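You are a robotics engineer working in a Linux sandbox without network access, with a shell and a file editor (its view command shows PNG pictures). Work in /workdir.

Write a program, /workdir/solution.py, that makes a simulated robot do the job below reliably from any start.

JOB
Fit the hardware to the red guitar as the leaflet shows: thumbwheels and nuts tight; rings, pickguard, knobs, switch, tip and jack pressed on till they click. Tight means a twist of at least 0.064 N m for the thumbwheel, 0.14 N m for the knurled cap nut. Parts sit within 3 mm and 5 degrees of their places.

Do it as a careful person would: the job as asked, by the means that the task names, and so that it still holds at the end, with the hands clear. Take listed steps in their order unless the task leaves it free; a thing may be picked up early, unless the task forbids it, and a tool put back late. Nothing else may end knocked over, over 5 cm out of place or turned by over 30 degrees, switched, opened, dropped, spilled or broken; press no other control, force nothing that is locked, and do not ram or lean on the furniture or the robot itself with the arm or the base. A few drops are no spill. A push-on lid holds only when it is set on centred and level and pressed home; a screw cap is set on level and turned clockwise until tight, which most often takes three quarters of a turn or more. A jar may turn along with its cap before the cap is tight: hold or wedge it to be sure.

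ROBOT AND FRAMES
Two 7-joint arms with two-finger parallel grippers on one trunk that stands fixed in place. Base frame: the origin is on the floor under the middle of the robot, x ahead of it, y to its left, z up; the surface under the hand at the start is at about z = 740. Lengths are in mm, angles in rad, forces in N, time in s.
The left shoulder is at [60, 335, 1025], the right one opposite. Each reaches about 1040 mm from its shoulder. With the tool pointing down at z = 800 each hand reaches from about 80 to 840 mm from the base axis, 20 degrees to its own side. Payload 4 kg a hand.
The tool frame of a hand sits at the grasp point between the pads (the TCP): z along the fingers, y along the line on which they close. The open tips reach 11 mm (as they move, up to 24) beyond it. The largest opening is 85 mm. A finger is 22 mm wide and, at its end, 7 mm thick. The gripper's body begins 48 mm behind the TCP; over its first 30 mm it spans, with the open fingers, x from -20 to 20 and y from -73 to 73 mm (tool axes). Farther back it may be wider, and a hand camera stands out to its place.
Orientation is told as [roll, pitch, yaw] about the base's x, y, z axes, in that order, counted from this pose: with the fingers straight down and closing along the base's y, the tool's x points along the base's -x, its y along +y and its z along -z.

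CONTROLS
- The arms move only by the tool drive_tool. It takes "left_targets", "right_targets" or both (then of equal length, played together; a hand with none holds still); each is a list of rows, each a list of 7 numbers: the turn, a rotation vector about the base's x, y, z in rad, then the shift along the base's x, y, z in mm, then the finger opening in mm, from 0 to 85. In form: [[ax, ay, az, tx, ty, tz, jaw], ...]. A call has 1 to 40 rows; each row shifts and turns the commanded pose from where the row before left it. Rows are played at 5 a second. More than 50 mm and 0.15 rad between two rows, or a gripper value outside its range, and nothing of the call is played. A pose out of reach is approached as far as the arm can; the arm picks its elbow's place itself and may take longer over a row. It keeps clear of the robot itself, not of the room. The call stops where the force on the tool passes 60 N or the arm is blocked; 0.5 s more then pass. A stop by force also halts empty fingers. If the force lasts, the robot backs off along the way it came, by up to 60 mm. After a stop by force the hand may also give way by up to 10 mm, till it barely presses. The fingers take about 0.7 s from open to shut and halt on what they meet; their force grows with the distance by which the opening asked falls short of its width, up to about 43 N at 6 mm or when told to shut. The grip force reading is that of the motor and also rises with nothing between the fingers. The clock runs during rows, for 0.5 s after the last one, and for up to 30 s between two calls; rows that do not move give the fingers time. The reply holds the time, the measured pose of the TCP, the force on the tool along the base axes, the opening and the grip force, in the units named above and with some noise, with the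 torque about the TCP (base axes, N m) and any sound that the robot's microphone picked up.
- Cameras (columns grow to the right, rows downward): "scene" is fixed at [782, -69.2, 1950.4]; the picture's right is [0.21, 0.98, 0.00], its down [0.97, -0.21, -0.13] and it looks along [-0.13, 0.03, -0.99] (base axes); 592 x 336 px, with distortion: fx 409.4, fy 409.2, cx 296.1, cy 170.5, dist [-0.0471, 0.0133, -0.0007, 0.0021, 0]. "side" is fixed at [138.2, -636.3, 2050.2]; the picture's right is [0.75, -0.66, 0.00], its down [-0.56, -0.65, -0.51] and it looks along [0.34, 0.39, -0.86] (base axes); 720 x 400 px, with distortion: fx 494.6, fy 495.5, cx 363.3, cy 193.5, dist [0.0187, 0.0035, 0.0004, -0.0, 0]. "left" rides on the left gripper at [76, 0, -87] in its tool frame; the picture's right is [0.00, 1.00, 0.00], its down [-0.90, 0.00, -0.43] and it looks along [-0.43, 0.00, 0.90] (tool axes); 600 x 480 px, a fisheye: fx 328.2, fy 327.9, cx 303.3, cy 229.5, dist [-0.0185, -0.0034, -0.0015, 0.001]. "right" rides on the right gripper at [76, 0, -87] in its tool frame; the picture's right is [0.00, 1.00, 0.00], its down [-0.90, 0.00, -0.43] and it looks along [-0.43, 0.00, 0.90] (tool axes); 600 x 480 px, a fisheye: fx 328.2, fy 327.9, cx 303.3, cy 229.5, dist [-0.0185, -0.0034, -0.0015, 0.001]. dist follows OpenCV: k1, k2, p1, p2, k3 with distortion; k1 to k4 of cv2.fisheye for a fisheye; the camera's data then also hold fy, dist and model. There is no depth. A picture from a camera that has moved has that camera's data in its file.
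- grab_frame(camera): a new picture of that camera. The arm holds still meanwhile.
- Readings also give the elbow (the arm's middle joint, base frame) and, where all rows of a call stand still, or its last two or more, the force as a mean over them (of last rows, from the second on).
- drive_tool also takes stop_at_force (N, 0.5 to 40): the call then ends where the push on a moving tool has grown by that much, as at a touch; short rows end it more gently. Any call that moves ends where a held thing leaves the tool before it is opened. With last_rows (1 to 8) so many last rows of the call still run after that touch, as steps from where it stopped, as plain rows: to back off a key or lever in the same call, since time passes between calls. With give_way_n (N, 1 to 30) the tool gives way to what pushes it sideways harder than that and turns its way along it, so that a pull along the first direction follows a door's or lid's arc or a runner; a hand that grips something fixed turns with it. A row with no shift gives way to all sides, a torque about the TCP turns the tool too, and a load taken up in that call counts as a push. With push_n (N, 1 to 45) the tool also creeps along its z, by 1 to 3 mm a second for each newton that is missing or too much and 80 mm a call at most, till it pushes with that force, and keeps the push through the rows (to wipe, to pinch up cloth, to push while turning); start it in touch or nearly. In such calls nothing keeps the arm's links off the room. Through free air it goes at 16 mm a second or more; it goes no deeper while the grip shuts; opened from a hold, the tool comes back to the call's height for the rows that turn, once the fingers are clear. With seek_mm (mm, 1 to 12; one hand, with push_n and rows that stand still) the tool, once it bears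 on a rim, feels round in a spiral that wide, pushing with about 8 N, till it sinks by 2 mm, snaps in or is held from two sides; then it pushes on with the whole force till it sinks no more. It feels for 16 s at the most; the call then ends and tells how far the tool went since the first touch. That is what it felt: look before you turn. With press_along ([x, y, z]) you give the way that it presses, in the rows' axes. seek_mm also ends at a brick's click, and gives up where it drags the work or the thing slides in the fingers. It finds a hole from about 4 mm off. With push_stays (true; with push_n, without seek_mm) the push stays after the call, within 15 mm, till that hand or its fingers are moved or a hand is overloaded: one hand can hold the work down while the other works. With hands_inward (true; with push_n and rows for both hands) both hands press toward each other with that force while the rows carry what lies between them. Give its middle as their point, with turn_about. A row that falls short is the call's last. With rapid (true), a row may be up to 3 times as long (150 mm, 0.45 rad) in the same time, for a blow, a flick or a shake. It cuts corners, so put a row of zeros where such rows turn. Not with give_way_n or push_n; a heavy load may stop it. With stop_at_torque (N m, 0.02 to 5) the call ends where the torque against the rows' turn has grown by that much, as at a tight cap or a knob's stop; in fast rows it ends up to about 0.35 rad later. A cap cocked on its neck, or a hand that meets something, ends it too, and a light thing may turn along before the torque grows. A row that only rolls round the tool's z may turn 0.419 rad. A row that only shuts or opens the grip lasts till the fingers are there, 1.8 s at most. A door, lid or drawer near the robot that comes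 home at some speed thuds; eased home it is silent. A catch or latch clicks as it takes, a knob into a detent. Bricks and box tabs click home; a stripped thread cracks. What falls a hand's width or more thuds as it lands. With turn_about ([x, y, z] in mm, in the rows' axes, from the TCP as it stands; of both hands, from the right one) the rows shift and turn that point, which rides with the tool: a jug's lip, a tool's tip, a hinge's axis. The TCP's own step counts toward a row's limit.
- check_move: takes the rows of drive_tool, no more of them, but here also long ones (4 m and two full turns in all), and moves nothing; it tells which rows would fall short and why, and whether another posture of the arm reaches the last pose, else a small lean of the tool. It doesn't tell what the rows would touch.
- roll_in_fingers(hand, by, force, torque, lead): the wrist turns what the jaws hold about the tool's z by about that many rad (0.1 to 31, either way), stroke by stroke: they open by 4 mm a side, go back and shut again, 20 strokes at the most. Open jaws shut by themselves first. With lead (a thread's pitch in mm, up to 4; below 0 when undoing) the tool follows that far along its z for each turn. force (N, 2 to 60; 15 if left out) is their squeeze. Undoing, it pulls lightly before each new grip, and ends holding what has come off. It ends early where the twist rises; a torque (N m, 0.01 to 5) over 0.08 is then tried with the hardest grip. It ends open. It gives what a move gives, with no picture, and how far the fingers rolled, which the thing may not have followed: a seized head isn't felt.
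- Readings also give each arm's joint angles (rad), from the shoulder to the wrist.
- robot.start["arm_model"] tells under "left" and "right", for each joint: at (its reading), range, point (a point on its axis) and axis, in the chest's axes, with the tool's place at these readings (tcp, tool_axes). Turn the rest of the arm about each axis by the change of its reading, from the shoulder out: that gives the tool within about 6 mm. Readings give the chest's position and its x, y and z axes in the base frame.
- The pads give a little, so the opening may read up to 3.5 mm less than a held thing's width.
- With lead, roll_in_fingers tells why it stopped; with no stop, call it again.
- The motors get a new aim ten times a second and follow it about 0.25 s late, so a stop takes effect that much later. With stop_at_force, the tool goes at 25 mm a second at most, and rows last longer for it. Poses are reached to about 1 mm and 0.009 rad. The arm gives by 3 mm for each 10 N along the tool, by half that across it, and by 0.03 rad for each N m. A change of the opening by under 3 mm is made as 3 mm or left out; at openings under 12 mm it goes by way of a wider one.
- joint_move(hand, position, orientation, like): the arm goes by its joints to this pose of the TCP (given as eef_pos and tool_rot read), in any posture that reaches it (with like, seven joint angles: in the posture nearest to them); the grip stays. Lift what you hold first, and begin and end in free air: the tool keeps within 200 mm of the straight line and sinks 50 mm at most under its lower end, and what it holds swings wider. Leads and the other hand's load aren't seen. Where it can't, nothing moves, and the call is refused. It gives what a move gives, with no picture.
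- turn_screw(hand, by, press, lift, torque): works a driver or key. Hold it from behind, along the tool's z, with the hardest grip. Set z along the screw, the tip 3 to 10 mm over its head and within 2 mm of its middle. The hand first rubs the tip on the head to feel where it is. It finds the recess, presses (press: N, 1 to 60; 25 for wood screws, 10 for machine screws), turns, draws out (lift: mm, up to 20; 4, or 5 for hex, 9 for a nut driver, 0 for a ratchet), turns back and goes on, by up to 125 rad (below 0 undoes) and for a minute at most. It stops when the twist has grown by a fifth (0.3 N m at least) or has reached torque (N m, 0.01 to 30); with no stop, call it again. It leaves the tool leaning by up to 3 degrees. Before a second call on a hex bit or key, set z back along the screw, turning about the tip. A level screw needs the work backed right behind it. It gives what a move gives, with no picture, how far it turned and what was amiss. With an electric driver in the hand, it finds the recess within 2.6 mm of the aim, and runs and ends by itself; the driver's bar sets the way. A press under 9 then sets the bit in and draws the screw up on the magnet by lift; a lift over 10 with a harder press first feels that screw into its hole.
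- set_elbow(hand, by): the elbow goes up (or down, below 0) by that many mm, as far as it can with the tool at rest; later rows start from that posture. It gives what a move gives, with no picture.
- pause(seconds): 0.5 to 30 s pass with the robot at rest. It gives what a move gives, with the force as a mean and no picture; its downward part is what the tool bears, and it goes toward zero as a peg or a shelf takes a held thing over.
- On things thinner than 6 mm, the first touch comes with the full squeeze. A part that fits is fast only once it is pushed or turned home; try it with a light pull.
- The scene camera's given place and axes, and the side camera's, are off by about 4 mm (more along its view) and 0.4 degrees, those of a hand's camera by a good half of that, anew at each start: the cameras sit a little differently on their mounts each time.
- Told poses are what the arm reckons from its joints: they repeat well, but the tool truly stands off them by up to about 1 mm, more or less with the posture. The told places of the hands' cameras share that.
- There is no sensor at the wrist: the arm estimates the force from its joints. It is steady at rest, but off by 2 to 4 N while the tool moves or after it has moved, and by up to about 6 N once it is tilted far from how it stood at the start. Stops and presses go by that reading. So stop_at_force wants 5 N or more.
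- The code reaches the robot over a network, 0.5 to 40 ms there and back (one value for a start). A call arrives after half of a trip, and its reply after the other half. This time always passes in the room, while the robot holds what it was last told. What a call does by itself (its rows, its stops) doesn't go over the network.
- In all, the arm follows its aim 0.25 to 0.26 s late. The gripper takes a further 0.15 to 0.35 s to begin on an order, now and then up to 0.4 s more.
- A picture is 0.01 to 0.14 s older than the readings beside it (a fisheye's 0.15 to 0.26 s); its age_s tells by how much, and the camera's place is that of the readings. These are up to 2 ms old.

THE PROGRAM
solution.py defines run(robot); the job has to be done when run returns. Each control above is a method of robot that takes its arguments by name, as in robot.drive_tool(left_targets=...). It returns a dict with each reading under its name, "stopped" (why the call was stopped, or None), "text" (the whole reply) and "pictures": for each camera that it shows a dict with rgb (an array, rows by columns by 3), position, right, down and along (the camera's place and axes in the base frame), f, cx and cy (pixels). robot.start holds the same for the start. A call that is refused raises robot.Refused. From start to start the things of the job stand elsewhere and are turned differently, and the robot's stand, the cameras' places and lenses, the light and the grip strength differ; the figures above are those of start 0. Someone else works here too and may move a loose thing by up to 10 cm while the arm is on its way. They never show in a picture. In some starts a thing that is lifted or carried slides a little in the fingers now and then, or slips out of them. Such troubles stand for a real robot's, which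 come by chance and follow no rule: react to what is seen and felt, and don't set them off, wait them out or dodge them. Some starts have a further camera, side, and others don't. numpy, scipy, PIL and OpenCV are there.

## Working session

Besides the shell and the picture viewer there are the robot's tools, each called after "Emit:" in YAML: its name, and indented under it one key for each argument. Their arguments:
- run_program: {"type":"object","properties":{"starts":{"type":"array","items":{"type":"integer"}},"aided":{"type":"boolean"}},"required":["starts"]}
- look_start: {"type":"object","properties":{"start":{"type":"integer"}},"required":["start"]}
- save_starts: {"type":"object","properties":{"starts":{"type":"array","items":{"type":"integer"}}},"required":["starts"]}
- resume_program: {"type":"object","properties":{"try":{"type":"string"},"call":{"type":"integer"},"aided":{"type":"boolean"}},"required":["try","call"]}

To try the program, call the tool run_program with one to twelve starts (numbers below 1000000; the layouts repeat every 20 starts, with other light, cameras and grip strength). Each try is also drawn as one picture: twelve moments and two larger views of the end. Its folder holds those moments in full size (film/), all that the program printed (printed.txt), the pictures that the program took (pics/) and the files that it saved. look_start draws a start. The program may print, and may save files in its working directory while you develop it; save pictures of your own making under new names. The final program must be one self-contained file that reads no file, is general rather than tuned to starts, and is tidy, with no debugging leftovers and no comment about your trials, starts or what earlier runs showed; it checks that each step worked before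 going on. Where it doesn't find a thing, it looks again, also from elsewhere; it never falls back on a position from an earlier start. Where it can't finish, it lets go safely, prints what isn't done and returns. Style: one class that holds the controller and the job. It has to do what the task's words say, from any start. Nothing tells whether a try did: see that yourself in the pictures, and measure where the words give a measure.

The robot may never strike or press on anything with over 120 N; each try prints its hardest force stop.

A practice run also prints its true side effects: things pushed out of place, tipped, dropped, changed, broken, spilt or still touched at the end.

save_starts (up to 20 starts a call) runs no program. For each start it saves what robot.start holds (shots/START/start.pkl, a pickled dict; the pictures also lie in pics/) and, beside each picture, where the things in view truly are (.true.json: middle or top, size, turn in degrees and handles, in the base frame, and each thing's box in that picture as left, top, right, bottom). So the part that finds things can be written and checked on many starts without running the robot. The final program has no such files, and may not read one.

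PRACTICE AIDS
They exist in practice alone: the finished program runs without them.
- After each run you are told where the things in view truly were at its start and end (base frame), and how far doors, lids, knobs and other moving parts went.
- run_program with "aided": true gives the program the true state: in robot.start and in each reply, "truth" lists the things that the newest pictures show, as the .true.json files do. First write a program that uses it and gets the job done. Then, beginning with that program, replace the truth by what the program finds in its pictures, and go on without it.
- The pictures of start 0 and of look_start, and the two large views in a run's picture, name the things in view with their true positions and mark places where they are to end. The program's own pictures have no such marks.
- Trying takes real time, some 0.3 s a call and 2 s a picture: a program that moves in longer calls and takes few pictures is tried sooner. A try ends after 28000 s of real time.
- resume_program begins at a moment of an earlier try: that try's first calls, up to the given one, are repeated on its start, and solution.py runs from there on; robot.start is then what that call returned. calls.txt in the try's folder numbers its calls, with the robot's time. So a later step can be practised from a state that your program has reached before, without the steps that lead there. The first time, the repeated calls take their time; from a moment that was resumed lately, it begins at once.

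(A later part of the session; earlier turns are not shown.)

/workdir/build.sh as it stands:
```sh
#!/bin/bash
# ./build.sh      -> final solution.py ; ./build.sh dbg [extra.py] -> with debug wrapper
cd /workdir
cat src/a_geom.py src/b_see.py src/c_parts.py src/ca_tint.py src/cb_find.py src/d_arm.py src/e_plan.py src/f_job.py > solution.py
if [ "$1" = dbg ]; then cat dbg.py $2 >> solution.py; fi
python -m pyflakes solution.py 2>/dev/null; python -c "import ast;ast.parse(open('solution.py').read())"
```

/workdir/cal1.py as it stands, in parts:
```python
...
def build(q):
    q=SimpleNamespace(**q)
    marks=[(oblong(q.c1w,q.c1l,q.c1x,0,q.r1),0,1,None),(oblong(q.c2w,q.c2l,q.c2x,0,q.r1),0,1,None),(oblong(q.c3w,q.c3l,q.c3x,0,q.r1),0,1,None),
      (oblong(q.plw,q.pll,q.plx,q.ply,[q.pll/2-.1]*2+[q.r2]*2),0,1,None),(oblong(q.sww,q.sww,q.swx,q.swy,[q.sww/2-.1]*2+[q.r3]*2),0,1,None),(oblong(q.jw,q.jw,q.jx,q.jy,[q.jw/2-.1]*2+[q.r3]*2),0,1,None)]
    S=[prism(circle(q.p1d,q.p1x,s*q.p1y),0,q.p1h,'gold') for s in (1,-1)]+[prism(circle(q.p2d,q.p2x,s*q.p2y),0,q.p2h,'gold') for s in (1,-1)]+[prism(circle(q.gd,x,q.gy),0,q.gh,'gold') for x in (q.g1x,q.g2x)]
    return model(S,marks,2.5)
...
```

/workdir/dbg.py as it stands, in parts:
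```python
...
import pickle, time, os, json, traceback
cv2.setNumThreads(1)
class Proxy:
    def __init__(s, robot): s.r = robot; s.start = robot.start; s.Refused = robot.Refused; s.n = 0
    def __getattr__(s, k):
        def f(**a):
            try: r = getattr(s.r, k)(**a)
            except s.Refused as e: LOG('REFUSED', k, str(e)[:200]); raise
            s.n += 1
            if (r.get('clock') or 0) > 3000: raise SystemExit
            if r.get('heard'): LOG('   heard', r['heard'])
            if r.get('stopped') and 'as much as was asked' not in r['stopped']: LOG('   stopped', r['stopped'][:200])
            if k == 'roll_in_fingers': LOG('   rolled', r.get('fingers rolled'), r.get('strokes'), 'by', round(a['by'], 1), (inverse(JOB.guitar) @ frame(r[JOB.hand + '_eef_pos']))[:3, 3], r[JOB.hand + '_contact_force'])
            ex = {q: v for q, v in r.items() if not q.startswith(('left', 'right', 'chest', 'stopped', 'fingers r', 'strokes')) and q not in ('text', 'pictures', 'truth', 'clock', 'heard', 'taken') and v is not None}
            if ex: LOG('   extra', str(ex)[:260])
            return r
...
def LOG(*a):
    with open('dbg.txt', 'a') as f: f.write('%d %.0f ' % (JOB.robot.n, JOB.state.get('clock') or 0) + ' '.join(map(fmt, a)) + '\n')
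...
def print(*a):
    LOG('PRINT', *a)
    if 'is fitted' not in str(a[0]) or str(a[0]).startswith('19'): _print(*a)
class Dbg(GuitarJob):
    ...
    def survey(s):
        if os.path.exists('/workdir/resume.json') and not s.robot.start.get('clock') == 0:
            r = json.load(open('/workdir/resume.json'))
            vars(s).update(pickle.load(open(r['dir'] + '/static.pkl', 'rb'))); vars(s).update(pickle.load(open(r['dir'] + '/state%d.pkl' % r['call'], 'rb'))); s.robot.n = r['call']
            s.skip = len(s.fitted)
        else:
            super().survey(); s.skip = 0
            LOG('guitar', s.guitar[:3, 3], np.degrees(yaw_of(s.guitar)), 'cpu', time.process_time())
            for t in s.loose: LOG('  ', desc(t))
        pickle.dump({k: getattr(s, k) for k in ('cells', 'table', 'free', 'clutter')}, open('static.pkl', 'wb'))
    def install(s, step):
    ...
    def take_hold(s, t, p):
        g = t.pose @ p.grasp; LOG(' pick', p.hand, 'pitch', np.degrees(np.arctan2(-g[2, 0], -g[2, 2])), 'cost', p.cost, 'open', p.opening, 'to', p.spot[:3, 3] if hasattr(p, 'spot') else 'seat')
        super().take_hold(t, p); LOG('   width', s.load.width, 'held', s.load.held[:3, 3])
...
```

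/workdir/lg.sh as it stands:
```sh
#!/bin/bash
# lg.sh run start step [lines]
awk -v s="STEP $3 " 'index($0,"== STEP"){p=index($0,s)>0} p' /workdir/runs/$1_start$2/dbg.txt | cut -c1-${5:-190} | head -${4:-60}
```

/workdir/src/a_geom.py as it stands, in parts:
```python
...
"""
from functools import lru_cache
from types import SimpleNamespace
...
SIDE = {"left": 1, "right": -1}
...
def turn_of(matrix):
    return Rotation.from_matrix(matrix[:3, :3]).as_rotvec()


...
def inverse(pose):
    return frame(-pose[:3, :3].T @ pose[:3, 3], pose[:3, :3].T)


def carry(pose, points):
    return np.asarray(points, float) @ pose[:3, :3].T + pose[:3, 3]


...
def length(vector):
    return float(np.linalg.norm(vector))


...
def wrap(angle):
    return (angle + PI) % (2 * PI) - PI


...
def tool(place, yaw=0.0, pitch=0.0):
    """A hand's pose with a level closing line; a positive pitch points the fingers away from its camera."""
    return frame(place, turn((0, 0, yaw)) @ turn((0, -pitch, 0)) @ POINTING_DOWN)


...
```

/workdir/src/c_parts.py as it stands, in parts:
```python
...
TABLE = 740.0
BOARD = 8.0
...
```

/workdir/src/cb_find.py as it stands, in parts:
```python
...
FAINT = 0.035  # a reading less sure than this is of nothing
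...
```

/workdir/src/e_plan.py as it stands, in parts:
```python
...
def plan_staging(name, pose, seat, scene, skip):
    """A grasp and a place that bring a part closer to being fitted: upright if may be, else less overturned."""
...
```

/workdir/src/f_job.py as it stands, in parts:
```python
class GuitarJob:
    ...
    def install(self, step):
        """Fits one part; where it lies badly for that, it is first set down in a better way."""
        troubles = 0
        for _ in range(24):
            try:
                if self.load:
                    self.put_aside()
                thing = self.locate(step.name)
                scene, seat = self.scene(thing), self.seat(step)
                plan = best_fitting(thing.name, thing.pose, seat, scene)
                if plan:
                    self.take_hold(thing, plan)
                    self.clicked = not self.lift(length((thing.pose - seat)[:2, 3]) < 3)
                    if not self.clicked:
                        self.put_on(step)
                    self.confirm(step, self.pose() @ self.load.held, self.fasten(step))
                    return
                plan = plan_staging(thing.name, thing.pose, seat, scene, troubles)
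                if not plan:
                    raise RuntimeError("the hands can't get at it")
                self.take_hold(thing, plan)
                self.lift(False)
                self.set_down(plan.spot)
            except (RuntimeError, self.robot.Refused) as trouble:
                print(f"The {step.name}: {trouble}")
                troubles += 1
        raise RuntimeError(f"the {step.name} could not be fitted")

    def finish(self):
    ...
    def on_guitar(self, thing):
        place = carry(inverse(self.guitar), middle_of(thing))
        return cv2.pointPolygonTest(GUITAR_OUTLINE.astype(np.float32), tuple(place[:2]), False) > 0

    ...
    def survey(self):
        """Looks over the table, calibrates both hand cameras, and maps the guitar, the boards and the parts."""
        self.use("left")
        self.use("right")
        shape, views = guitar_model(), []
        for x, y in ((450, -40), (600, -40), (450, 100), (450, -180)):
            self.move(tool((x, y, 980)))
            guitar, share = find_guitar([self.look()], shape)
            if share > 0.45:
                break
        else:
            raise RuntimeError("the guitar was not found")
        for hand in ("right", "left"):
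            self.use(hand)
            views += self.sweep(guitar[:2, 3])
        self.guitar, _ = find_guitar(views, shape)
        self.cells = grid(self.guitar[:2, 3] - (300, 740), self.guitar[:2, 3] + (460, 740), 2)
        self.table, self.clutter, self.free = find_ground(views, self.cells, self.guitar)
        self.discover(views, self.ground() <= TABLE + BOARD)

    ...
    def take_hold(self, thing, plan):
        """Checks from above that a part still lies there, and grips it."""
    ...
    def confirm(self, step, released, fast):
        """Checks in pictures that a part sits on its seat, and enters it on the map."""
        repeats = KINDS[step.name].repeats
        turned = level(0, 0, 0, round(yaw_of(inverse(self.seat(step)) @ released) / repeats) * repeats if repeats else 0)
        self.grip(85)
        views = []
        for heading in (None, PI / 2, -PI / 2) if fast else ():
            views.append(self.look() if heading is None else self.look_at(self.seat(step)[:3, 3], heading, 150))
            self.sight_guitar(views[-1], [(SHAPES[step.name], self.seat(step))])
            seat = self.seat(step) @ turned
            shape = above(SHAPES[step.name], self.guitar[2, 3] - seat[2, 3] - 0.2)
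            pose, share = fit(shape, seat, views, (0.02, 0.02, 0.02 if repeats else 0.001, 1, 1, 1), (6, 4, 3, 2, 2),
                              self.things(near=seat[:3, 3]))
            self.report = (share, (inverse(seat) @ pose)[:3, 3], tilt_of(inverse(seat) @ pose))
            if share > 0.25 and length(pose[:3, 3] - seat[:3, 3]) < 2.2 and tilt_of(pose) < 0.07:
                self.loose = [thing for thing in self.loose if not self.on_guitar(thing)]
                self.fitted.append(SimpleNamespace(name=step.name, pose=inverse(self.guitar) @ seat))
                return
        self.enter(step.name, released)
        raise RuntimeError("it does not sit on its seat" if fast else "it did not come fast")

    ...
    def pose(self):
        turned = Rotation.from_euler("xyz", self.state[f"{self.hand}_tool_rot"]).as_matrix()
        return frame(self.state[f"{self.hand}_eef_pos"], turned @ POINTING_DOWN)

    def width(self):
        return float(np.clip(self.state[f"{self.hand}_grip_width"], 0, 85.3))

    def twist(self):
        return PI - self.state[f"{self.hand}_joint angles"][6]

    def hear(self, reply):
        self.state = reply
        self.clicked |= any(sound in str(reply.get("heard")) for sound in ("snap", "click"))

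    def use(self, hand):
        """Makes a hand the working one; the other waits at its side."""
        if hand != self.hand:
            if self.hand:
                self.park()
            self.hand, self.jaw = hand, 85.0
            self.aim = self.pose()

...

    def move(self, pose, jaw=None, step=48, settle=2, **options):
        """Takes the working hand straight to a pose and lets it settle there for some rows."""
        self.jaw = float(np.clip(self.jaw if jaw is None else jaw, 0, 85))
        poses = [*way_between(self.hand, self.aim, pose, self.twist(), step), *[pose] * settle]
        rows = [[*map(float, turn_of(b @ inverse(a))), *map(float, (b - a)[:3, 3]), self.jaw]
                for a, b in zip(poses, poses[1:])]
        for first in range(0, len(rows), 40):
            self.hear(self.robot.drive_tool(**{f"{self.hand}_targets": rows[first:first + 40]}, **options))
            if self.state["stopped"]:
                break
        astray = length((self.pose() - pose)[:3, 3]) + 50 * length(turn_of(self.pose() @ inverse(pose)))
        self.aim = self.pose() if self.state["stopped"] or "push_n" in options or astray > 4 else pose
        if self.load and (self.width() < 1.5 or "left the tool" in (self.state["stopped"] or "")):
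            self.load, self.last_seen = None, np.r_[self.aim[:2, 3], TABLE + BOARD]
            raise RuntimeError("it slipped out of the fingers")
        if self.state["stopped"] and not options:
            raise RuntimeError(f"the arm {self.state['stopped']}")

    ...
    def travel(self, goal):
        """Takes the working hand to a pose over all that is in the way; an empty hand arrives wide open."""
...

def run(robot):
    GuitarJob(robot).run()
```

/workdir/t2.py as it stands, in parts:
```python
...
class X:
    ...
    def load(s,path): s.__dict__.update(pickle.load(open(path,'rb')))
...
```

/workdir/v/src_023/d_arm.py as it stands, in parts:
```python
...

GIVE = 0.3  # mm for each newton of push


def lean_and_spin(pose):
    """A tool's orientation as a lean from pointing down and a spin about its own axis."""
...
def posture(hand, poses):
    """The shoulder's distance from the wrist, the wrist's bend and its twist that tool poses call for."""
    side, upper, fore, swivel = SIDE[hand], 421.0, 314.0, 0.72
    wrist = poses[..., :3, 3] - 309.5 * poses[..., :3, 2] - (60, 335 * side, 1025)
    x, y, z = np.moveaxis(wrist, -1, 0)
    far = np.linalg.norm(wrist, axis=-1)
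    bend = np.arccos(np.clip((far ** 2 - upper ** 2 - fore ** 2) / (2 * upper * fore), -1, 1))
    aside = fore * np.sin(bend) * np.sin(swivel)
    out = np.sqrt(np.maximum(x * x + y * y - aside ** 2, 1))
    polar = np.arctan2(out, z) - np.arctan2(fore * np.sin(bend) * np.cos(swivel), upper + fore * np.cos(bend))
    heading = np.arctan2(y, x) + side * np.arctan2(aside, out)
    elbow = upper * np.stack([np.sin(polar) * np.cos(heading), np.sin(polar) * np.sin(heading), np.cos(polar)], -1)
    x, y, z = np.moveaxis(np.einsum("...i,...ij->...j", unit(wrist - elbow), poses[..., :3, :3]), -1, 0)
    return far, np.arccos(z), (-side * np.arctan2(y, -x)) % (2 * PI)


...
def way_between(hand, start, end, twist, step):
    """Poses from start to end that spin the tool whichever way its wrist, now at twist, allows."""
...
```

Emit:
run_program:
  starts: [59,8]

```text
start 59: the program crashed; ended at 14 s after 4 calls; force stops 0; side effects: none; picture: runs/027_start59/film.png
truly, at the start (base frame, mm): painted guitar middle [446.0, 104.0, 773.0], turned -90.0 degrees; covered pickup middle [333.0, 612.0, 755.0], turned -65.0 degrees; twin-coil pickup middle [283.0, 440.0, 760.0], turned 1.0 degrees; slim pickup middle [373.0, 528.0, 763.0], turned 174.0 degrees; control plate middle [719.0, 448.0, 757.0], turned 98.0 degrees; saddle bridge middle [329.0, -160.0, 755.0], turned -117.0 degrees; tailpiece bar middle [511.0, -175.0, 756.0], turned -90.0 degrees; pickup ring middle [440.0, 632.0, 744.0], turned -61.0 degrees; pickup ring middle [454.0, 442.0, 752.0], turned -90.0 degrees; control knob middle [439.0, -235.0, 756.0], turned -90.0 degrees; control knob middle [427.0, -176.0, 756.0], turned -66.0 degrees; control knob middle [365.0, -383.0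, 748.0], turned -142.0 degrees; pickguard middle [500.0, 511.0, 754.0], turned 179.0 degrees; thumbwheel middle [411.0, -397.0, 744.0], turned 22.0 degrees; knurled cap nut middle [327.0, -229.0, 755.0], turned 175.0 degrees; thumbwheel middle [449.0, -322.0, 752.0], turned -108.0 degrees
truly, at the end (base frame, mm): painted guitar middle [446.0, 104.0, 773.0], turned -90.0 degrees; covered pickup middle [333.0, 612.0, 755.0], turned -65.0 degrees; twin-coil pickup middle [283.0, 440.0, 760.0], turned 1.0 degrees; slim pickup middle [373.0, 528.0, 763.0], turned 174.0 degrees; control plate middle [719.0, 448.0, 757.0], turned 98.0 degrees; saddle bridge middle [329.0, -160.0, 755.0], turned -117.0 degrees; tailpiece bar middle [511.0, -175.0, 756.0], turned -90.0 degrees; pickup ring middle [440.0, 632.0, 744.0], turned -61.0 degrees; pickup ring middle [454.0, 442.0, 752.0], turned -90.0 degrees; control knob middle [439.0, -235.0, 756.0], turned -90.0 degrees; control knob middle [427.0, -176.0, 756.0], turned -66.0 degrees; control knob middle [365.0, -383.0, 748.0], turned -142.0 degrees; pickguard middle [500.0, 511.0, 754.0], turned 179.0 degrees; thumbwheel middle [411.0, -397.0, 744.0], turned 22.0 degrees; knurled cap nut middle [327.0, -229.0, 755.0], turned 175.0 degrees; thumbwheel middle [449.0, -322.0, 752.0], turned -108.0 degrees
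left [ 2.05 -0.72  1.24  1.62  0.69  1.75  2.38]
 -> [-1.21  0.21 -0.6   1.82  0.13  1.15  2.21] [330.1, 559.8, 1000.4] [0.0, 0.002, 1.499] None 8.9 [1.8, -0.9, 0.9]
 -> [-1.3   0.23 -0.71  1.82  0.16  1.16  2.17] [330.0, 560.0, 1000.3] [0.0, 0.002, 1.499] None 1.0 [0.7, 0.8, 0.6]
 model 0.9686071515294601 0.9665926535897933
    [-0.07  0.62 -1.05  1.55  0.53  1.26  2.05] 0.91 1.09
Traceback (most recent call last):
  File "solution.py", line 1923, in run
    J.move(p); print('   ',np.round(J.state[hand+'_joint angles'],2),round(float(posture(hand,J.aim)[2]),2),round(J.twist(),2))
    ~~~~~~^^^
  File "solution.py", line 1874, in move
    raise RuntimeError(f"the arm {self.state['stopped']}")
RuntimeError: the arm stopped in row 6 (right hand): the arm was blocked (hand on the other arm); the commanded pose is now the measured one

start 8: the program crashed; ended at 20 s after 4 calls; force stops 0; side effects: none; picture: runs/027_start8/film.png
truly, at the start (base frame, mm): painted guitar middle [440.0, 115.0, 773.0], turned -90.0 degrees; covered pickup middle [298.0, 520.0, 763.0], turned 135.0 degrees; twin-coil pickup middle [482.0, 631.0, 755.0], turned -165.0 degrees; slim pickup middle [347.0, 421.0, 763.0], turned -48.0 degrees; control plate middle [718.0, 407.0, 757.0], turned 97.0 degrees; saddle bridge middle [313.0, -319.0, 755.0], turned -175.0 degrees; tailpiece bar middle [486.0, -180.0, 756.0], turned -5.0 degrees; pickup ring middle [549.0, 413.0, 752.0], turned -10.0 degrees; pickup ring middle [454.0, 442.0, 752.0], turned -90.0 degrees; control knob middle [439.0, -235.0, 756.0], turned -90.0 degrees; control knob middle [314.0, -184.0, 756.0], turned -45.0 degrees; control knob middle [540.0, -218.0, 756.0], turned -172.0 degrees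; pickguard middle [655.0, 575.0, 746.0], turned 148.0 degrees; thumbwheel middle [531.0, -370.0, 744.0], turned 158.0 degrees; knurled cap nut middle [630.0, -266.0, 747.0], turned 157.0 degrees; thumbwheel middle [362.0, -232.0, 752.0], turned -50.0 degrees
truly, at the end (base frame, mm): painted guitar middle [440.0, 115.0, 773.0], turned -90.0 degrees; covered pickup middle [298.0, 520.0, 763.0], turned 135.0 degrees; twin-coil pickup middle [482.0, 631.0, 755.0], turned -165.0 degrees; slim pickup middle [347.0, 421.0, 763.0], turned -48.0 degrees; control plate middle [718.0, 407.0, 757.0], turned 97.0 degrees; saddle bridge middle [313.0, -319.0, 755.0], turned -175.0 degrees; tailpiece bar middle [486.0, -180.0, 756.0], turned -5.0 degrees; pickup ring middle [549.0, 413.0, 752.0], turned -10.0 degrees; pickup ring middle [454.0, 442.0, 752.0], turned -90.0 degrees; control knob middle [439.0, -235.0, 756.0], turned -90.0 degrees; control knob middle [314.0, -184.0, 756.0], turned -45.0 degrees; control knob middle [540.0, -218.0, 756.0], turned -172.0 degrees; pickguard middle [655.0, 575.0, 746.0], turned 148.0 degrees; thumbwheel middle [531.0, -370.0, 744.0], turned 158.0 degrees; knurled cap nut middle [630.0, -266.0, 747.0], turned 157.0 degrees; thumbwheel middle [362.0, -232.0, 752.0], turned -50.0 degrees
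left [ 0.56  0.41  1.18  1.64 -0.38  1.36 -2.47]
 -> [-1.18  0.21 -0.56  1.82  0.12  1.15  2.22] [330.1, 559.7, 1000.0] [0.002, 0.002, 1.503] None 14.2 [-0.5, 0.1, -0.7]
 -> [-1.29  0.23 -0.71  1.82  0.16  1.16  2.17] [330.1, 559.8, 1000.0] [0.0, 0.002, 1.503] None 1.0 [-0.5, 0.3, 0.1]
 model 0.9734706062537166 0.9705926535897933
    [-0.01  0.66 -1.06  1.5   0.57  1.28  2.11] 0.85 1.03
Traceback (most recent call last):
  File "solution.py", line 1923, in run
    J.move(p); print('   ',np.round(J.state[hand+'_joint angles'],2),round(float(posture(hand,J.aim)[2]),2),round(J.twist(),2))
    ~~~~~~^^^
  File "solution.py", line 1874, in move
    raise RuntimeError(f"the arm {self.state['stopped']}")
RuntimeError: the arm stopped in row 5 (right hand): the arm was blocked (hand on the other arm); the commanded pose is now the measured one
```

```bash
cd /workdir && python - <<'E'
def sub(path, old, new):
    s=open(path).read()
    assert s.count(old)==1, (path, old, s.count(old))
    open(path,'w').write(s.replace(old,new))
J='src/f_job.py'
s=open(J).read()
a=s.index('    def use(self'); b=s.index('    def move(self')
s=s[:a]+'''    def twisted(self, by):
        """Whether the elbow stands more than some angle off the side on which the plans count on it."""
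        return abs(wrap(self.state[f"{self.hand}_joint angles"][2] + SWIVEL)) > by

    def use(self, hand):
        """Makes a hand the working one; the other waits at its side."""
        if self.hand and (hand != self.hand or self.twisted(1.1)):
            self.park()
        if hand != self.hand:
            self.hand, self.jaw = hand, 85.0
            self.aim = self.pose()

    def park(self):
        """Takes the working hand to its side, and its arm into a plain posture."""
        place, yaw = [330, 560 * SIDE[self.hand], 1000], 1.5 * SIDE[self.hand]
        if self.cells is None:
            self.move(tool(place, yaw))
        else:
            self.travel(tool(place, yaw))
        if self.twisted(0.4):
            with suppress(self.robot.Refused):
                self.hear(self.robot.joint_move(hand=self.hand, position=place, orientation=[0, 0, yaw], like=PARKED))
            self.aim = self.pose()

'''+s[b:]
open(J,'w').write(s)
sub(J,'''        self.use("left")
        self.use("right")
''','''        for hand in ("left", "right"):
            self.use(hand)
        self.park()
''')
sub(J,'''        troubles = 0
        for _ in range(24):''','''        troubles, stuck = 0, False
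        for _ in range(24):''')
sub(J,'''                if plan:
                    self.take_hold(thing, plan)
                    self.clicked''','''                if plan and not (stuck and not self.on_guitar(thing)):
                    self.take_hold(thing, plan)
                    self.clicked''')
sub(J,'''                plan = plan_staging(thing.name, thing.pose, seat, scene, troubles)
''','''                plan, stuck = plan_staging(thing.name, thing.pose, seat, scene, troubles), False
''')
sub(J,'''                troubles += 1
''','''                troubles += 1
                stuck = troubles % 3 == 0
''')
sub('src/a_geom.py','from functools import lru_cache','from contextlib import suppress\nfrom functools import lru_cache')
D='src/d_arm.py'
sub(D,'''GIVE = 0.3  # mm for each newton of push
''','''GIVE = 0.3  # mm for each newton of push
SWIVEL = 0.72  # how far the upper arm is turned to hold the elbow outward
PARKED = [-1.3, 0.23, -SWIVEL, 1.82, 0.16, 1.16, 2.17]
''')
sub(D,'side, upper, fore, swivel = SIDE[hand], 421.0, 314.0, 0.72','side, upper, fore = SIDE[hand], 421.0, 314.0')
s=open(D).read().replace('np.sin(swivel)','np.sin(SWIVEL)').replace('np.cos(swivel)','np.cos(SWIVEL)'); open(D,'w').write(s)
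G='dbg.py'
sub(G,"> 3000: raise SystemExit","> CAP: raise SystemExit")
sub(G,"cv2.setNumThreads(1)\n","cv2.setNumThreads(1)\nCAP, DROP = 3600, 0.0\n")
sub(G,"            if r.get('heard')","            if k == 'grab_frame' and r.get('truth'): JOB.__class__.truth = r['truth']\n            if k == 'joint_move': LOG('   joint_move', np.array(r[JOB.hand + '_joint angles']))\n            if r.get('heard')")
sub(G,"    views = []\n","    views = []; truth = None; dropping = False; dropped = set()\n")
sub(G,"        for t in s.loose:\n            if not any","        LOG('   truth', [(q.get('middle'), q.get('turn')) for q in s.truth or () if name in str(q.get('name'))] if isinstance(s.truth, list) else str(s.truth)[:300])\n        for t in s.loose:\n            if not any")
sub(G,"'to', p.spot[:3, 3] if hasattr(p, 'spot') else 'seat')","'to', p.spot[:3, 3] if hasattr(p, 'spot') else 'seat', 'q3', s.state[p.hand + '_joint angles'][2])")
sub(G,"def run(robot):\n",'''    def travel(s, goal):
        if s.load and DROP and len(s.fitted) not in s.dropped:
            s.dropped.add(len(s.fitted)); s.__class__.dice = np.random.default_rng(int(abs(s.aim[0, 3]) * 1000)); s.__class__.dropping = s.dice.random() < DROP
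        try: super().travel(goal)
        finally: s.__class__.dropping = False
    def move(s, pose, *a, **k):
        if s.dropping and s.load and length((pose - s.aim)[:2, 3]) > 100:
            P = way_between(s.hand, s.aim, pose, s.twist(), 28); n = max(3, round(s.dice.uniform(0.25, 1.05) * (len(P) - 1))); P = [*P, P[-1], P[-1], P[-1]][:n + 2][:41]; w = s.width()
            rows = [[*map(float, turn_of(q @ inverse(p))), *map(float, (q - p)[:3, 3]), 0.0 if i < len(P) - 4 else min(w + 14, 85)] for i, (p, q) in enumerate(zip(P, P[1:]))]
            s.hear(s.robot.drive_tool(**{s.hand + '_targets': rows})); s.aim = s.pose(); s.jaw = rows[-1][-1]
            LOG(' DROP', s.load.name, s.aim[:3, 3], carry(inverse(s.guitar), s.aim[:3, 3])); s.load, s.last_seen = None, np.r_[s.aim[:2, 3], TABLE + BOARD]
            raise RuntimeError('dropped on purpose')
        return super().move(pose, *a, **k)
def run(robot):
''')
E
echo "DROP, CAP = 0.45, 5000" > x2.py; ./build.sh dbg; python - <<'E'
import pickle
s=pickle.load(open('/workdir/shots/0/start.pkl','rb')); print([k for k in s]); print(open('/workdir/shots/0/pics/'+sorted(__import__('os').listdir('/workdir/shots/0/pics'))[2]).read()[:600] if 0 else '')
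import glob; f=glob.glob('/workdir/shots/0/**/*.true.json',recursive=True)[0]; print(open(f).read()[:500])
E
echo '{"dir":"/workdir/runs/023_start49","call":163}' > resume.json; python - <<'E'
import pickle
d=pickle.load(open('/workdir/runs/023_start49/state163.pkl','rb'))
for t in d['loose']: t.first=False
pickle.dump(d,open('/workdir/runs/023_start49/state163.pkl','wb'))
E
echo "CAP=1200" > x3.py; ./build.sh dbg x3.py
```

```text
['stopped', 'text', 'clock', 'left_eef_pos', 'left_tool_rot', 'left_contact_force', 'left_wrist_torque', 'left_grip_width', 'left_grasp_force', 'left_joint angles', 'left_elbow', 'right_eef_pos', 'right_tool_rot', 'right_contact_force', 'right_wrist_torque', 'right_grip_width', 'right_grasp_force', 'right_joint angles', 'right_elbow', 'chest position', 'chest axes', 'pictures', 'arm_model']

{"time_s": 0.0, "things": [{"name": "painted guitar", "centre": [676.0, -52.0, 773.0], "size": [415.0, 320.0, 67.0], "yaw": -89.0, "tilt": 0, "foot_top_z": [740.0, 807.0], "box": [310, 150, 443, 255]}, {"name": "covered pickup", "centre": [501.0, 391.0, 763.0], "size": [38.0, 70.0, 30.0], "yaw": 115.0, "tilt": 0, "foot_top_z": [748.0, 778.0], "box": [232, 122, 255, 141]}, {"name": "twin-coil pickup", "centre": [653.0, 370.0, 763.0], "size": [38.0, 70.0, 30.0], "yaw": -128.0, "tilt": 0, "foot_top
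```

```bash
cd /workdir && sed -i "s/\[(q.get('middle'), q.get('turn')) for q in s.truth or () if name in str(q.get('name'))\] if isinstance(s.truth, list) else str(s.truth)\[:300\]/[(q.get('centre'), q.get('tilt')) for q in (s.truth['things'] if isinstance(s.truth, dict) else s.truth or ()) if name in str(q.get('name'))]/" dbg.py && ./build.sh dbg x3.py && sed -n 160,166p runs/023_start49/calls.txt | cut -c1-120
```

```text
160 369.3 s roll_in_fingers
161 370.4 s drive_tool
162 372.7 s drive_tool
163 372.7 s grab_frame
164 373.6 s drive_tool
165 381.1 s drive_tool
166 385.3 s drive_tool
```

Emit:
resume_program:
  try: "023_start49"
  call: 163
  aided: true

```text
start 49: the program ran to its end; ended at 1203 s after 290 calls; force stops 0; side effects: none; picture: runs/028_start49/film.png
truly, at the start (base frame, mm): painted guitar middle [515.0, 46.0, 773.0], turned -91.0 degrees; covered pickup middle [323.0, 379.0, 755.0], turned -170.0 degrees; twin-coil pickup middle [611.0, 453.0, 763.0], turned 16.0 degrees; slim pickup middle [320.0, 511.0, 755.0], turned -6.0 degrees; control plate middle [549.0, 554.0, 757.0], turned -8.0 degrees; saddle bridge middle [399.0, -223.0, 755.0], turned -90.0 degrees; tailpiece bar middle [554.0, -223.0, 756.0], turned -90.0 degrees; pickup ring middle [399.0, 614.0, 744.0], turned -143.0 degrees; pickup ring middle [518.0, 385.0, 752.0], turned -88.0 degrees; control knob middle [482.0, -283.0, 756.0], turned -90.0 degrees; control knob middle [539.0, -307.0, 756.0], turned 80.0 degrees; control knob middle [361.0, -436.0, 748.0], turned -15.0 degrees; pickguard middle [798.0, 353.0, 746.0], turned -117.0 degrees; thumbwheel middle [357.0, -313.0, 752.0], turned 26.0 degrees; knurled cap nut middle [558.0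, -264.0, 755.0], turned 76.0 degrees; thumbwheel middle [374.0, -383.0, 748.0], turned -179.0 degrees
truly, at the end (base frame, mm): painted guitar middle [515.0, 45.0, 773.0], turned -91.0 degrees; covered pickup middle [323.0, 379.0, 755.0], turned -170.0 degrees; twin-coil pickup middle [611.0, 453.0, 763.0], turned 16.0 degrees; slim pickup middle [320.0, 511.0, 755.0], turned -6.0 degrees; control plate middle [549.0, 554.0, 757.0], turned -8.0 degrees; saddle bridge middle [513.0, -28.0, 799.0], turned -91.0 degrees; tailpiece bar middle [513.0, -74.0, 792.0], turned -91.0 degrees; pickup ring middle [399.0, 614.0, 744.0], turned -143.0 degrees; pickup ring middle [518.0, 385.0, 752.0], turned -88.0 degrees; control knob middle [482.0, -283.0, 756.0], turned -90.0 degrees; control knob middle [539.0, -307.0, 756.0], turned 80.0 degrees; control knob middle [361.0, -436.0, 748.0], turned -15.0 degrees; pickguard middle [798.0, 353.0, 746.0], turned -117.0 degrees; thumbwheel middle [550.0, -29.0, 788.0], turned -26.0 degrees; knurled cap nut middle [472.0, -74.0, 806.0], turned -141.0 degrees; thumbwheel middle [476.0, -28.0, 788.0], turned 76.0 degrees
The thumbwheel: its thread does not take this way up
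CAP
```

```bash
cd /workdir && rm resume.json; ./lg.sh 028 49 2 60 200; grep -c . runs/028_start49/dbg.txt; grep -E "PRINT|joint_move" runs/028_start49/dbg.txt
```

```text
163 373 == STEP 2 thumbwheel cpu 1.55
166 377    joint_move [-1.3 0.2 -0.7 1.8 0.2 1.2 2.2]
170 390    joint_move [-1.3 0.2 -0.7 1.8 0.1 1.2 2.2]
173 395  inspect thumbwheel [373.4 -381.6 749.7] y110 t45 s0.17 -> thumbwheel [373.3 -382.4 748.9] y128 t90 s0.10 [3.3 4.6 7.5 3.9 0.0] ['thumb t0 y-1 0.09']
173 395  pick right pitch 7.50 cost 1.16 open 31.80 to [460.9 -429.6 748.9] q3 0.15
180 406    width 16.80 held [2.1 0.0 20.8]
185 412    load slid 0.38 0.47 [0.3 -0.2 0.0] [-0.0 -0.4 0.0]
188 418    set down thumbwheel [466.0 -428.0 748.9] y60 t90 s1.00
197 428  inspect thumbwheel [466.0 -428.0 748.9] y60 t90 s1.00 -> thumbwheel [465.4 -428.0 748.9] y62 t90 s0.19 [4.4 4.5 9.2 6.9 8.9] ['thumb t89 y-166 0.19']
197 428  pick right pitch 30.00 cost 2.35 open 31.80 to [464.7 -468.6 743.6] q3 -0.51
204 442    width 16.80 held [-6.5 -0.0 24.1]
209 449    load slid 0.16 0.62 [0.0 -0.0 0.1] [-0.1 -0.2 -0.1]
212 455    set down thumbwheel [464.7 -468.8 747.7] y120 t0 s1.00
220 469    joint_move [-1.3 0.2 -0.7 1.8 0.1 1.2 2.2]
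223 488  inspect thumbwheel [464.7 -468.8 747.7] y120 t0 s1.00 -> thumbwheel [464.7 -468.4 744.0] y120 t0 s0.36 [5.6 7.2 9.2 9.6 0.5] []
223 488  pick right pitch 0.00 cost 0.01 open 31.80 to seat q3 0.06
230 498    width 17.60 held [-0.3 0.0 26.5]
235 505    load slid 0.24 0.69 [-0.2 -0.1 0.0] [0.0 -0.1 -0.0]
235 505    guitar 0.73 [-0.7 -0.2 -0.0]
237 506    load slid 0.24 0.67 [-0.2 -0.1 0.0] [0.0 -0.1 -0.0]
237 506    guitar 0.74 [0.7 0.2 -0.1]
240 513    push 6  [69.7 -36.6 0.1] [-0.4, -0.5, 6.6]
242 516 PRINT The thumbwheel: its thread does not take this way up
246 521    load slid 0.48 0.71 [-0.5 -0.0 -0.0] [-0.1 0.3 0.0]
249 526    set down thumbwheel [344.9 71.7 744.0] y27 t180 s1.00
258 540  inspect thumbwheel [344.9 71.7 744.0] y27 t180 s1.00 -> thumbwheel [345.0 72.0 744.0] y-161 t180 s0.35 [5.3 7.5 9.1 9.5 0.8] ['thumb t0 y-130 0.58']
258 540  pick left pitch 30.00 cost 3.15 open 31.80 to [504.9 315.4 760.0] q3 -0.68
261 547    joint_move [-1.3 0.2 -0.7 1.8 0.2 1.2 2.2]
267 561    width 18.00 held [1.5 0.0 20.6]
272 568    load slid 0.10 0.70 [-0.0 -0.0 0.1] [0.0 0.4 0.0]
275 574    set down thumbwheel [504.1 311.4 760.7] y-120 t90 s1.00
283 583    joint_move [-1.3 0.2 -0.7 1.8 0.2 1.2 2.2]
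286 603  inspect thumbwheel [504.1 311.4 760.7] y-120 t90 s1.00 -> thumbwheel [501.2 313.5 756.9] y-90 t90 s0.17 [4.5 4.3 8.7 5.7 6.2] ['thumb t91 y90 0.17']
286 603  pick left pitch 30.00 cost 2.93 open 25.80 to [444.7 331.4 751.6] q3 -0.06
293 616    width 16.80 held [-6.2 -0.0 24.1]
298 623    load slid 0.32 0.54 [0.2 -0.1 0.2] [-0.0 -0.1 -0.0]
301 629    set down thumbwheel [444.7 331.2 756.3] y-90 t0 s1.00
310 642  inspect thumbwheel [444.7 331.2 756.3] y-90 t0 s1.00 -> thumbwheel [444.7 330.9 752.0] y-90 t0 s0.28 [4.6 7.3 8.9 9.5 4.7] []
310 642  pick left pitch 0.00 cost 0.03 open 31.80 to seat q3 -0.02
317 654    width 16.80 held [-0.5 -0.0 26.2]
322 661    load slid 0.48 0.63 [-0.5 0.0 -0.0] [-0.0 0.4 -0.0]
322 661    guitar 0.77 [-0.1 -0.3 0.0]
324 662    load slid 0.44 0.61 [-0.4 -0.0 -0.0] [-0.0 0.5 0.0]
324 662    guitar 0.76 [0.2 0.2 0.3]
327 669    push 6  [70.2 -37.3 2.9] [0.3, 1.4, 6.2]
329 670    rolled 15.36 6 by 23.60 [70.6 -37.5 26.6] [0.9, 1.7, 0.6]
331 732    stopped the twist at the wrist rose to the torque asked for
331 732    rolled 3.37 4 by 8.20 [70.2 -37.5 26.4] [0.3, 0.4, -0.2]
333 768    stopped the twist at the wrist rose to the torque asked for
333 768    rolled 0.02 2 by 6.00 [70.1 -37.5 26.3] [-0.6, 1.0, -0.5]
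336 782    guitar 0.77 [-0.2 -0.4 -0.2]
336 782    confirm 0.52 [0.2 0.1 -0.1] 0.00
336 782 PRINT 2 of 19: the thumbwheel is fitted
108
163 373 PRINT 1 of 19: the thumbwheel is fitted
166 377    joint_move [-1.3 0.2 -0.7 1.8 0.2 1.2 2.2]
170 390    joint_move [-1.3 0.2 -0.7 1.8 0.1 1.2 2.2]
220 469    joint_move [-1.3 0.2 -0.7 1.8 0.1 1.2 2.2]
242 516 PRINT The thumbwheel: its thread does not take this way up
261 547    joint_move [-1.3 0.2 -0.7 1.8 0.2 1.2 2.2]
283 583    joint_move [-1.3 0.2 -0.7 1.8 0.2 1.2 2.2]
336 782 PRINT 2 of 19: the thumbwheel is fitted
339 787    joint_move [-1.2 0.2 -0.7 1.8 0.1 1.2 2.2]
364 830 PRINT 3 of 19: the saddle bridge is fitted
390 869 PRINT 4 of 19: the tailpiece bar is fitted
425 1095 PRINT 5 of 19: the cap nut is fitted
427 1102    joint_move [-1.3 0.2 -0.7 1.8 0.2 1.2 2.2]
```

```bash
cd /workdir && sed -i 's/self.twisted(1.1)/self.twisted(1.5)/' src/f_job.py && ./build.sh dbg x2.py
```

```text
(no output)
```

Emit:
run_program:
  starts: [100,101,102,103,104,105,106,107,113,114,119,112]
  aided: true

```text
start 100: the program ran to its end; ended at 2053 s after 917 calls; force stops 0; side effects: none; picture: runs/029_start100/film.png
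truly, at the start (base frame, mm): painted guitar middle [676.0, -52.0, 773.0], turned -89.0 degrees; covered pickup middle [501.0, 391.0, 763.0], turned 115.0 degrees; twin-coil pickup middle [653.0, 370.0, 763.0], turned -128.0 degrees; slim pickup middle [534.0, 260.0, 763.0], turned -54.0 degrees; control plate middle [711.0, 218.0, 764.0], turned 0.0 degrees; saddle bridge middle [556.0, -325.0, 755.0], turned -90.0 degrees; tailpiece bar middle [876.0, -352.0, 748.0], turned -148.0 degrees; pickup ring middle [692.0, 498.0, 744.0], turned -87.0 degrees; pickup ring middle [654.0, 292.0, 752.0], turned -90.0 degrees; control knob middle [639.0, -385.0, 756.0], turned -90.0 degrees; control knob middle [743.0, -406.0, 756.0], turned -174.0 degrees; control knob middle [522.0, -551.0, 748.0], turned 158.0 degrees; pickguard middle [813.0, 311.0, 752.0], turned -166.0 degrees; thumbwheel middle [558.0, -366.0, 752.0], turned 158.0 degrees; knurled cap nut middle [803.0, -448.0, 755.0], turned -134.0 degrees; thumbwheel middle [580.0, -430.0, 752.0], turned -153.0 degrees
truly, at the end (base frame, mm): painted guitar middle [676.0, -52.0, 773.0], turned -89.0 degrees; covered pickup middle [674.0, 34.0, 781.0], turned 91.0 degrees; twin-coil pickup middle [506.0, -5.0, 755.0], turned 0.0 degrees; slim pickup middle [675.0, -21.0, 781.0], turned -89.0 degrees; control plate middle [711.0, 218.0, 764.0], turned 0.0 degrees; saddle bridge middle [678.0, -126.0, 799.0], turned -89.0 degrees; tailpiece bar middle [680.0, -171.0, 792.0], turned -89.0 degrees; pickup ring middle [692.0, 498.0, 744.0], turned -87.0 degrees; pickup ring middle [654.0, 292.0, 752.0], turned -90.0 degrees; control knob middle [639.0, -384.0, 756.0], turned -90.0 degrees; control knob middle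 [743.0, -405.0, 756.0], turned -174.0 degrees; control knob middle [522.0, -551.0, 748.0], turned 158.0 degrees; pickguard middle [813.0, 311.0, 752.0], turned -166.0 degrees; thumbwheel middle [641.0, -127.0, 788.0], turned 148.0 degrees; knurled cap nut middle [720.0, -171.0, 803.0], turned -37.0 degrees; thumbwheel middle [715.0, -125.0, 788.0], turned -80.0 degrees
The saddle bridge: dropped on purpose
The cap nut: dropped on purpose
The cap nut: dropped on purpose
The twin-coil pickup: dropped on purpose
Not done (the twin-coil pickup could not be fitted): twin-coil pickup, pickup ring, pickup ring, pickguard, control plate, control knob, control knob, control knob, jack, switch, switch tip

start 101: the program ran to its end; ended at 1602 s after 573 calls; force stops 0; side effects: none; picture: runs/029_start101/film.png
truly, at the start (base frame, mm): painted guitar middle [465.0, -98.0, 773.0], turned -88.0 degrees; covered pickup middle [302.0, 419.0, 755.0], turned -27.0 degrees; twin-coil pickup middle [288.0, 241.0, 762.0], turned -75.0 degrees; slim pickup middle [266.0, 155.0, 755.0], turned 11.0 degrees; control plate middle [511.0, 168.0, 764.0], turned 0.0 degrees; saddle bridge middle [419.0, -366.0, 755.0], turned -102.0 degrees; tailpiece bar middle [333.0, -466.0, 756.0], turned -76.0 degrees; pickup ring middle [481.0, 333.0, 752.0], turned -52.0 degrees; pickup ring middle [454.0, 242.0, 752.0], turned -90.0 degrees; control knob middle [439.0, -435.0, 756.0], turned -90.0 degrees; control knob middle [633.0, -410.0, 748.0], turned -154.0 degrees; control knob middle [635.0, -469.0, 748.0], turned 144.0 degrees; pickguard middle [612.0, 367.0, 749.0], turned -105.0 degrees; thumbwheel middle [346.0, -417.0, 752.0], turned -132.0 degrees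; knurled cap nut middle [341.0, -594.0, 747.0], turned 60.0 degrees; thumbwheel middle [473.0, -602.0, 744.0], turned 104.0 degrees
truly, at the end (base frame, mm): painted guitar middle [465.0, -98.0, 773.0], turned -88.0 degrees; covered pickup middle [461.0, -12.0, 781.0], turned -87.0 degrees; twin-coil pickup middle [467.0, -122.0, 781.0], turned -87.0 degrees; slim pickup middle [464.0, -67.0, 781.0], turned -88.0 degrees; control plate middle [511.0, 168.0, 764.0], turned 0.0 degrees; saddle bridge middle [468.0, -172.0, 799.0], turned -88.0 degrees; tailpiece bar middle [470.0, -218.0, 792.0], turned -88.0 degrees; pickup ring middle [469.0, -85.0, 800.0], turned -85.0 degrees; pickup ring middle [461.0, -12.0, 788.0], turned -87.0 degrees; control knob middle [439.0, -435.0, 756.0], turned -90.0 degrees; control knob middle [633.0, -410.0, 748.0], turned -154.0 degrees; control knob middle [635.0, -469.0, 748.0], turned 144.0 degrees; pickguard middle [612.0, 367.0, 749.0], turned -105.0 degrees; thumbwheel middle [431.0, -173.0, 788.0], turned -89.0 degrees; knurled cap nut middle [429.0, -219.0, 803.0], turned 57.0 degrees; thumbwheel middle [505.0, -170.0, 788.0], turned -114.0 degrees
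The thumbwheel: dropped on purpose
The pickup ring: dropped on purpose
Not done (no pickup ring is to be seen): pickup ring, pickguard, control plate, control knob, control knob, control knob, jack, switch, switch tip

start 102: the program ran to its end; ended at 1861 s after 774 calls; force stops 0; side effects: none; picture: runs/029_start102/film.png
truly, at the start (base frame, mm): painted guitar middle [594.0, 41.0, 773.0], turned -87.0 degrees; covered pickup middle [459.0, 530.0, 760.0], turned 160.0 degrees; twin-coil pickup middle [466.0, 406.0, 763.0], turned -144.0 degrees; slim pickup middle [662.0, 308.0, 763.0], turned 152.0 degrees; control plate middle [865.0, 399.0, 757.0], turned -105.0 degrees; saddle bridge middle [470.0, -357.0, 755.0], turned -88.0 degrees; tailpiece bar middle [828.0, -273.0, 748.0], turned 106.0 degrees; pickup ring middle [576.0, 507.0, 752.0], turned -15.0 degrees; pickup ring middle [604.0, 392.0, 752.0], turned -90.0 degrees; control knob middle [589.0, -285.0, 756.0], turned -90.0 degrees; control knob middle [543.0, -275.0, 756.0], turned 104.0 degrees; control knob middle [686.0, -414.0, 748.0], turned 177.0 degrees; pickguard middle [713.0, 435.0, 754.0], turned -90.0 degrees; thumbwheel middle [659.0, -283.0, 752.0], turned 122.0 degrees; knurled cap nut middle [514.0, -422.0, 747.0], turned -49.0 degrees; thumbwheel middle [539.0, -313.0, 752.0], turned -9.0 degrees
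truly, at the end (base frame, mm): painted guitar middle [594.0, 40.0, 773.0], turned -87.0 degrees; covered pickup middle [590.0, 126.0, 781.0], turned 93.0 degrees; twin-coil pickup middle [594.0, 17.0, 781.0], turned -87.0 degrees; slim pickup middle [592.0, 72.0, 781.0], turned -87.0 degrees; control plate middle [865.0, 399.0, 757.0], turned -105.0 degrees; saddle bridge middle [597.0, -33.0, 799.0], turned -88.0 degrees; tailpiece bar middle [599.0, -79.0, 792.0], turned 93.0 degrees; pickup ring middle [588.0, 373.0, 760.0], turned -29.0 degrees; pickup ring middle [606.0, 362.0, 752.0], turned -94.0 degrees; control knob middle [589.0, -285.0, 756.0], turned -90.0 degrees; control knob middle [543.0, -275.0, 756.0], turned 104.0 degrees; control knob middle [686.0, -414.0, 748.0], turned 177.0 degrees; pickguard middle [713.0, 435.0, 754.0], turned -90.0 degrees; thumbwheel middle [634.0, -32.0, 788.0], turned 175.0 degrees; knurled cap nut middle [558.0, -81.0, 803.0], turned -69.0 degrees; thumbwheel middle [560.0, -35.0, 788.0], turned 64.0 degrees
The thumbwheel: dropped on purpose
The cap nut: dropped on purpose
The cap nut: dropped on purpose
The slim pickup: dropped on purpose
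The twin-coil pickup: dropped on purpose
The pickup ring: dropped on purpose
The pickup ring: the fingers met something on their way to it
The pickup ring: the fingers met something on their way to it
The pickup ring: the fingers met something on their way to it
The pickup ring: the fingers met something on their way to it
The pickup ring: the fingers met something on their way to it
The pickup ring: the fingers met something on their way to it
The pickup ring: the fingers met something on their way to it
The pickup ring: the fingers met something on their way to it
The pickup ring: the fingers met something on their way to it
The pickup ring: the fingers met something on their way to it
The pickup ring: the fingers met something on their way to it
The pickup ring: the fingers met something on their way to it
The pickup ring: the fingers met something on their way to it
The pickup ring: the fingers met something on their way to it
The pickup ring: the fingers met something on their way to it
The pickup ring: the fingers met something on their way to it
The pickup ring: the fingers met something on their way to it
The pickup ring: the fingers met something on their way to it
The pickup ring: the fingers met something on their way to it
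The pickup ring: the fingers met something on their way to it
The pickup ring: the fingers met something on their way to it
The pickup ring: the fingers met something on their way to it
The pickup ring: the fingers met something on their way to it
Not done (the pickup ring could not be fitted): pickup ring, pickup ring, pickguard, control plate, control knob, control knob, control knob, jack, switch, switch tip

start 103: the program ran to its end; ended at 1765 s after 584 calls; force stops 0; side effects: none; picture: runs/029_start103/film.png
truly, at the start (base frame, mm): painted guitar middle [635.0, 40.0, 773.0], turned -87.0 degrees; covered pickup middle [741.0, 525.0, 759.0], turned -81.0 degrees; twin-coil pickup middle [551.0, 410.0, 763.0], turned -11.0 degrees; slim pickup middle [507.0, 552.0, 755.0], turned 54.0 degrees; control plate middle [650.0, 313.0, 764.0], turned -178.0 degrees; saddle bridge middle [651.0, -423.0, 747.0], turned 89.0 degrees; tailpiece bar middle [711.0, -225.0, 756.0], turned -90.0 degrees; pickup ring middle [609.0, 534.0, 749.0], turned 143.0 degrees; pickup ring middle [637.0, 384.0, 752.0], turned -87.0 degrees; control knob middle [639.0, -285.0, 756.0], turned -90.0 degrees; control knob middle [553.0, -344.0, 756.0], turned -88.0 degrees; control knob middle [524.0, -302.0, 756.0], turned 178.0 degrees; pickguard middle [807.0, 384.0, 750.0], turned -169.0 degrees; thumbwheel middle [557.0, -438.0, 744.0], turned 20.0 degrees; knurled cap nut middle [771.0, -317.0, 755.0], turned 38.0 degrees; thumbwheel middle [512.0, -264.0, 752.0], turned -25.0 degrees
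truly, at the end (base frame, mm): painted guitar middle [634.0, 39.0, 773.0], turned -87.0 degrees; covered pickup middle [630.0, 125.0, 781.0], turned -86.0 degrees; twin-coil pickup middle [604.0, 140.0, 811.0], turned 53.0 degrees; slim pickup middle [633.0, 70.0, 781.0], turned 93.0 degrees; control plate middle [650.0, 313.0, 764.0], turned -178.0 degrees; saddle bridge middle [639.0, -34.0, 799.0], turned 93.0 degrees; tailpiece bar middle [641.0, -80.0, 792.0], turned -86.0 degrees; pickup ring middle [609.0, 534.0, 749.0], turned 143.0 degrees; pickup ring middle [637.0, 384.0, 752.0], turned -87.0 degrees; control knob middle [639.0, -285.0, 756.0], turned -90.0 degrees; control knob middle [553.0, -344.0, 756.0], turned -88.0 degrees; control knob middle [524.0, -302.0, 756.0], turned 178.0 degrees; pickguard middle [807.0, 384.0, 750.0], turned -169.0 degrees; thumbwheel middle [676.0, -32.0, 788.0], turned 32.0 degrees; knurled cap nut middle [682.0, -78.0, 803.0], turned 44.0 degrees; thumbwheel middle [602.0, -36.0, 788.0], turned -35.0 degrees
The thumbwheel: dropped on purpose
The saddle bridge: dropped on purpose
The saddle bridge: it has slid in the fingers
The twin-coil pickup: dropped on purpose
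The twin-coil pickup: the hands can't get at it
The twin-coil pickup: it is no longer where it was seen
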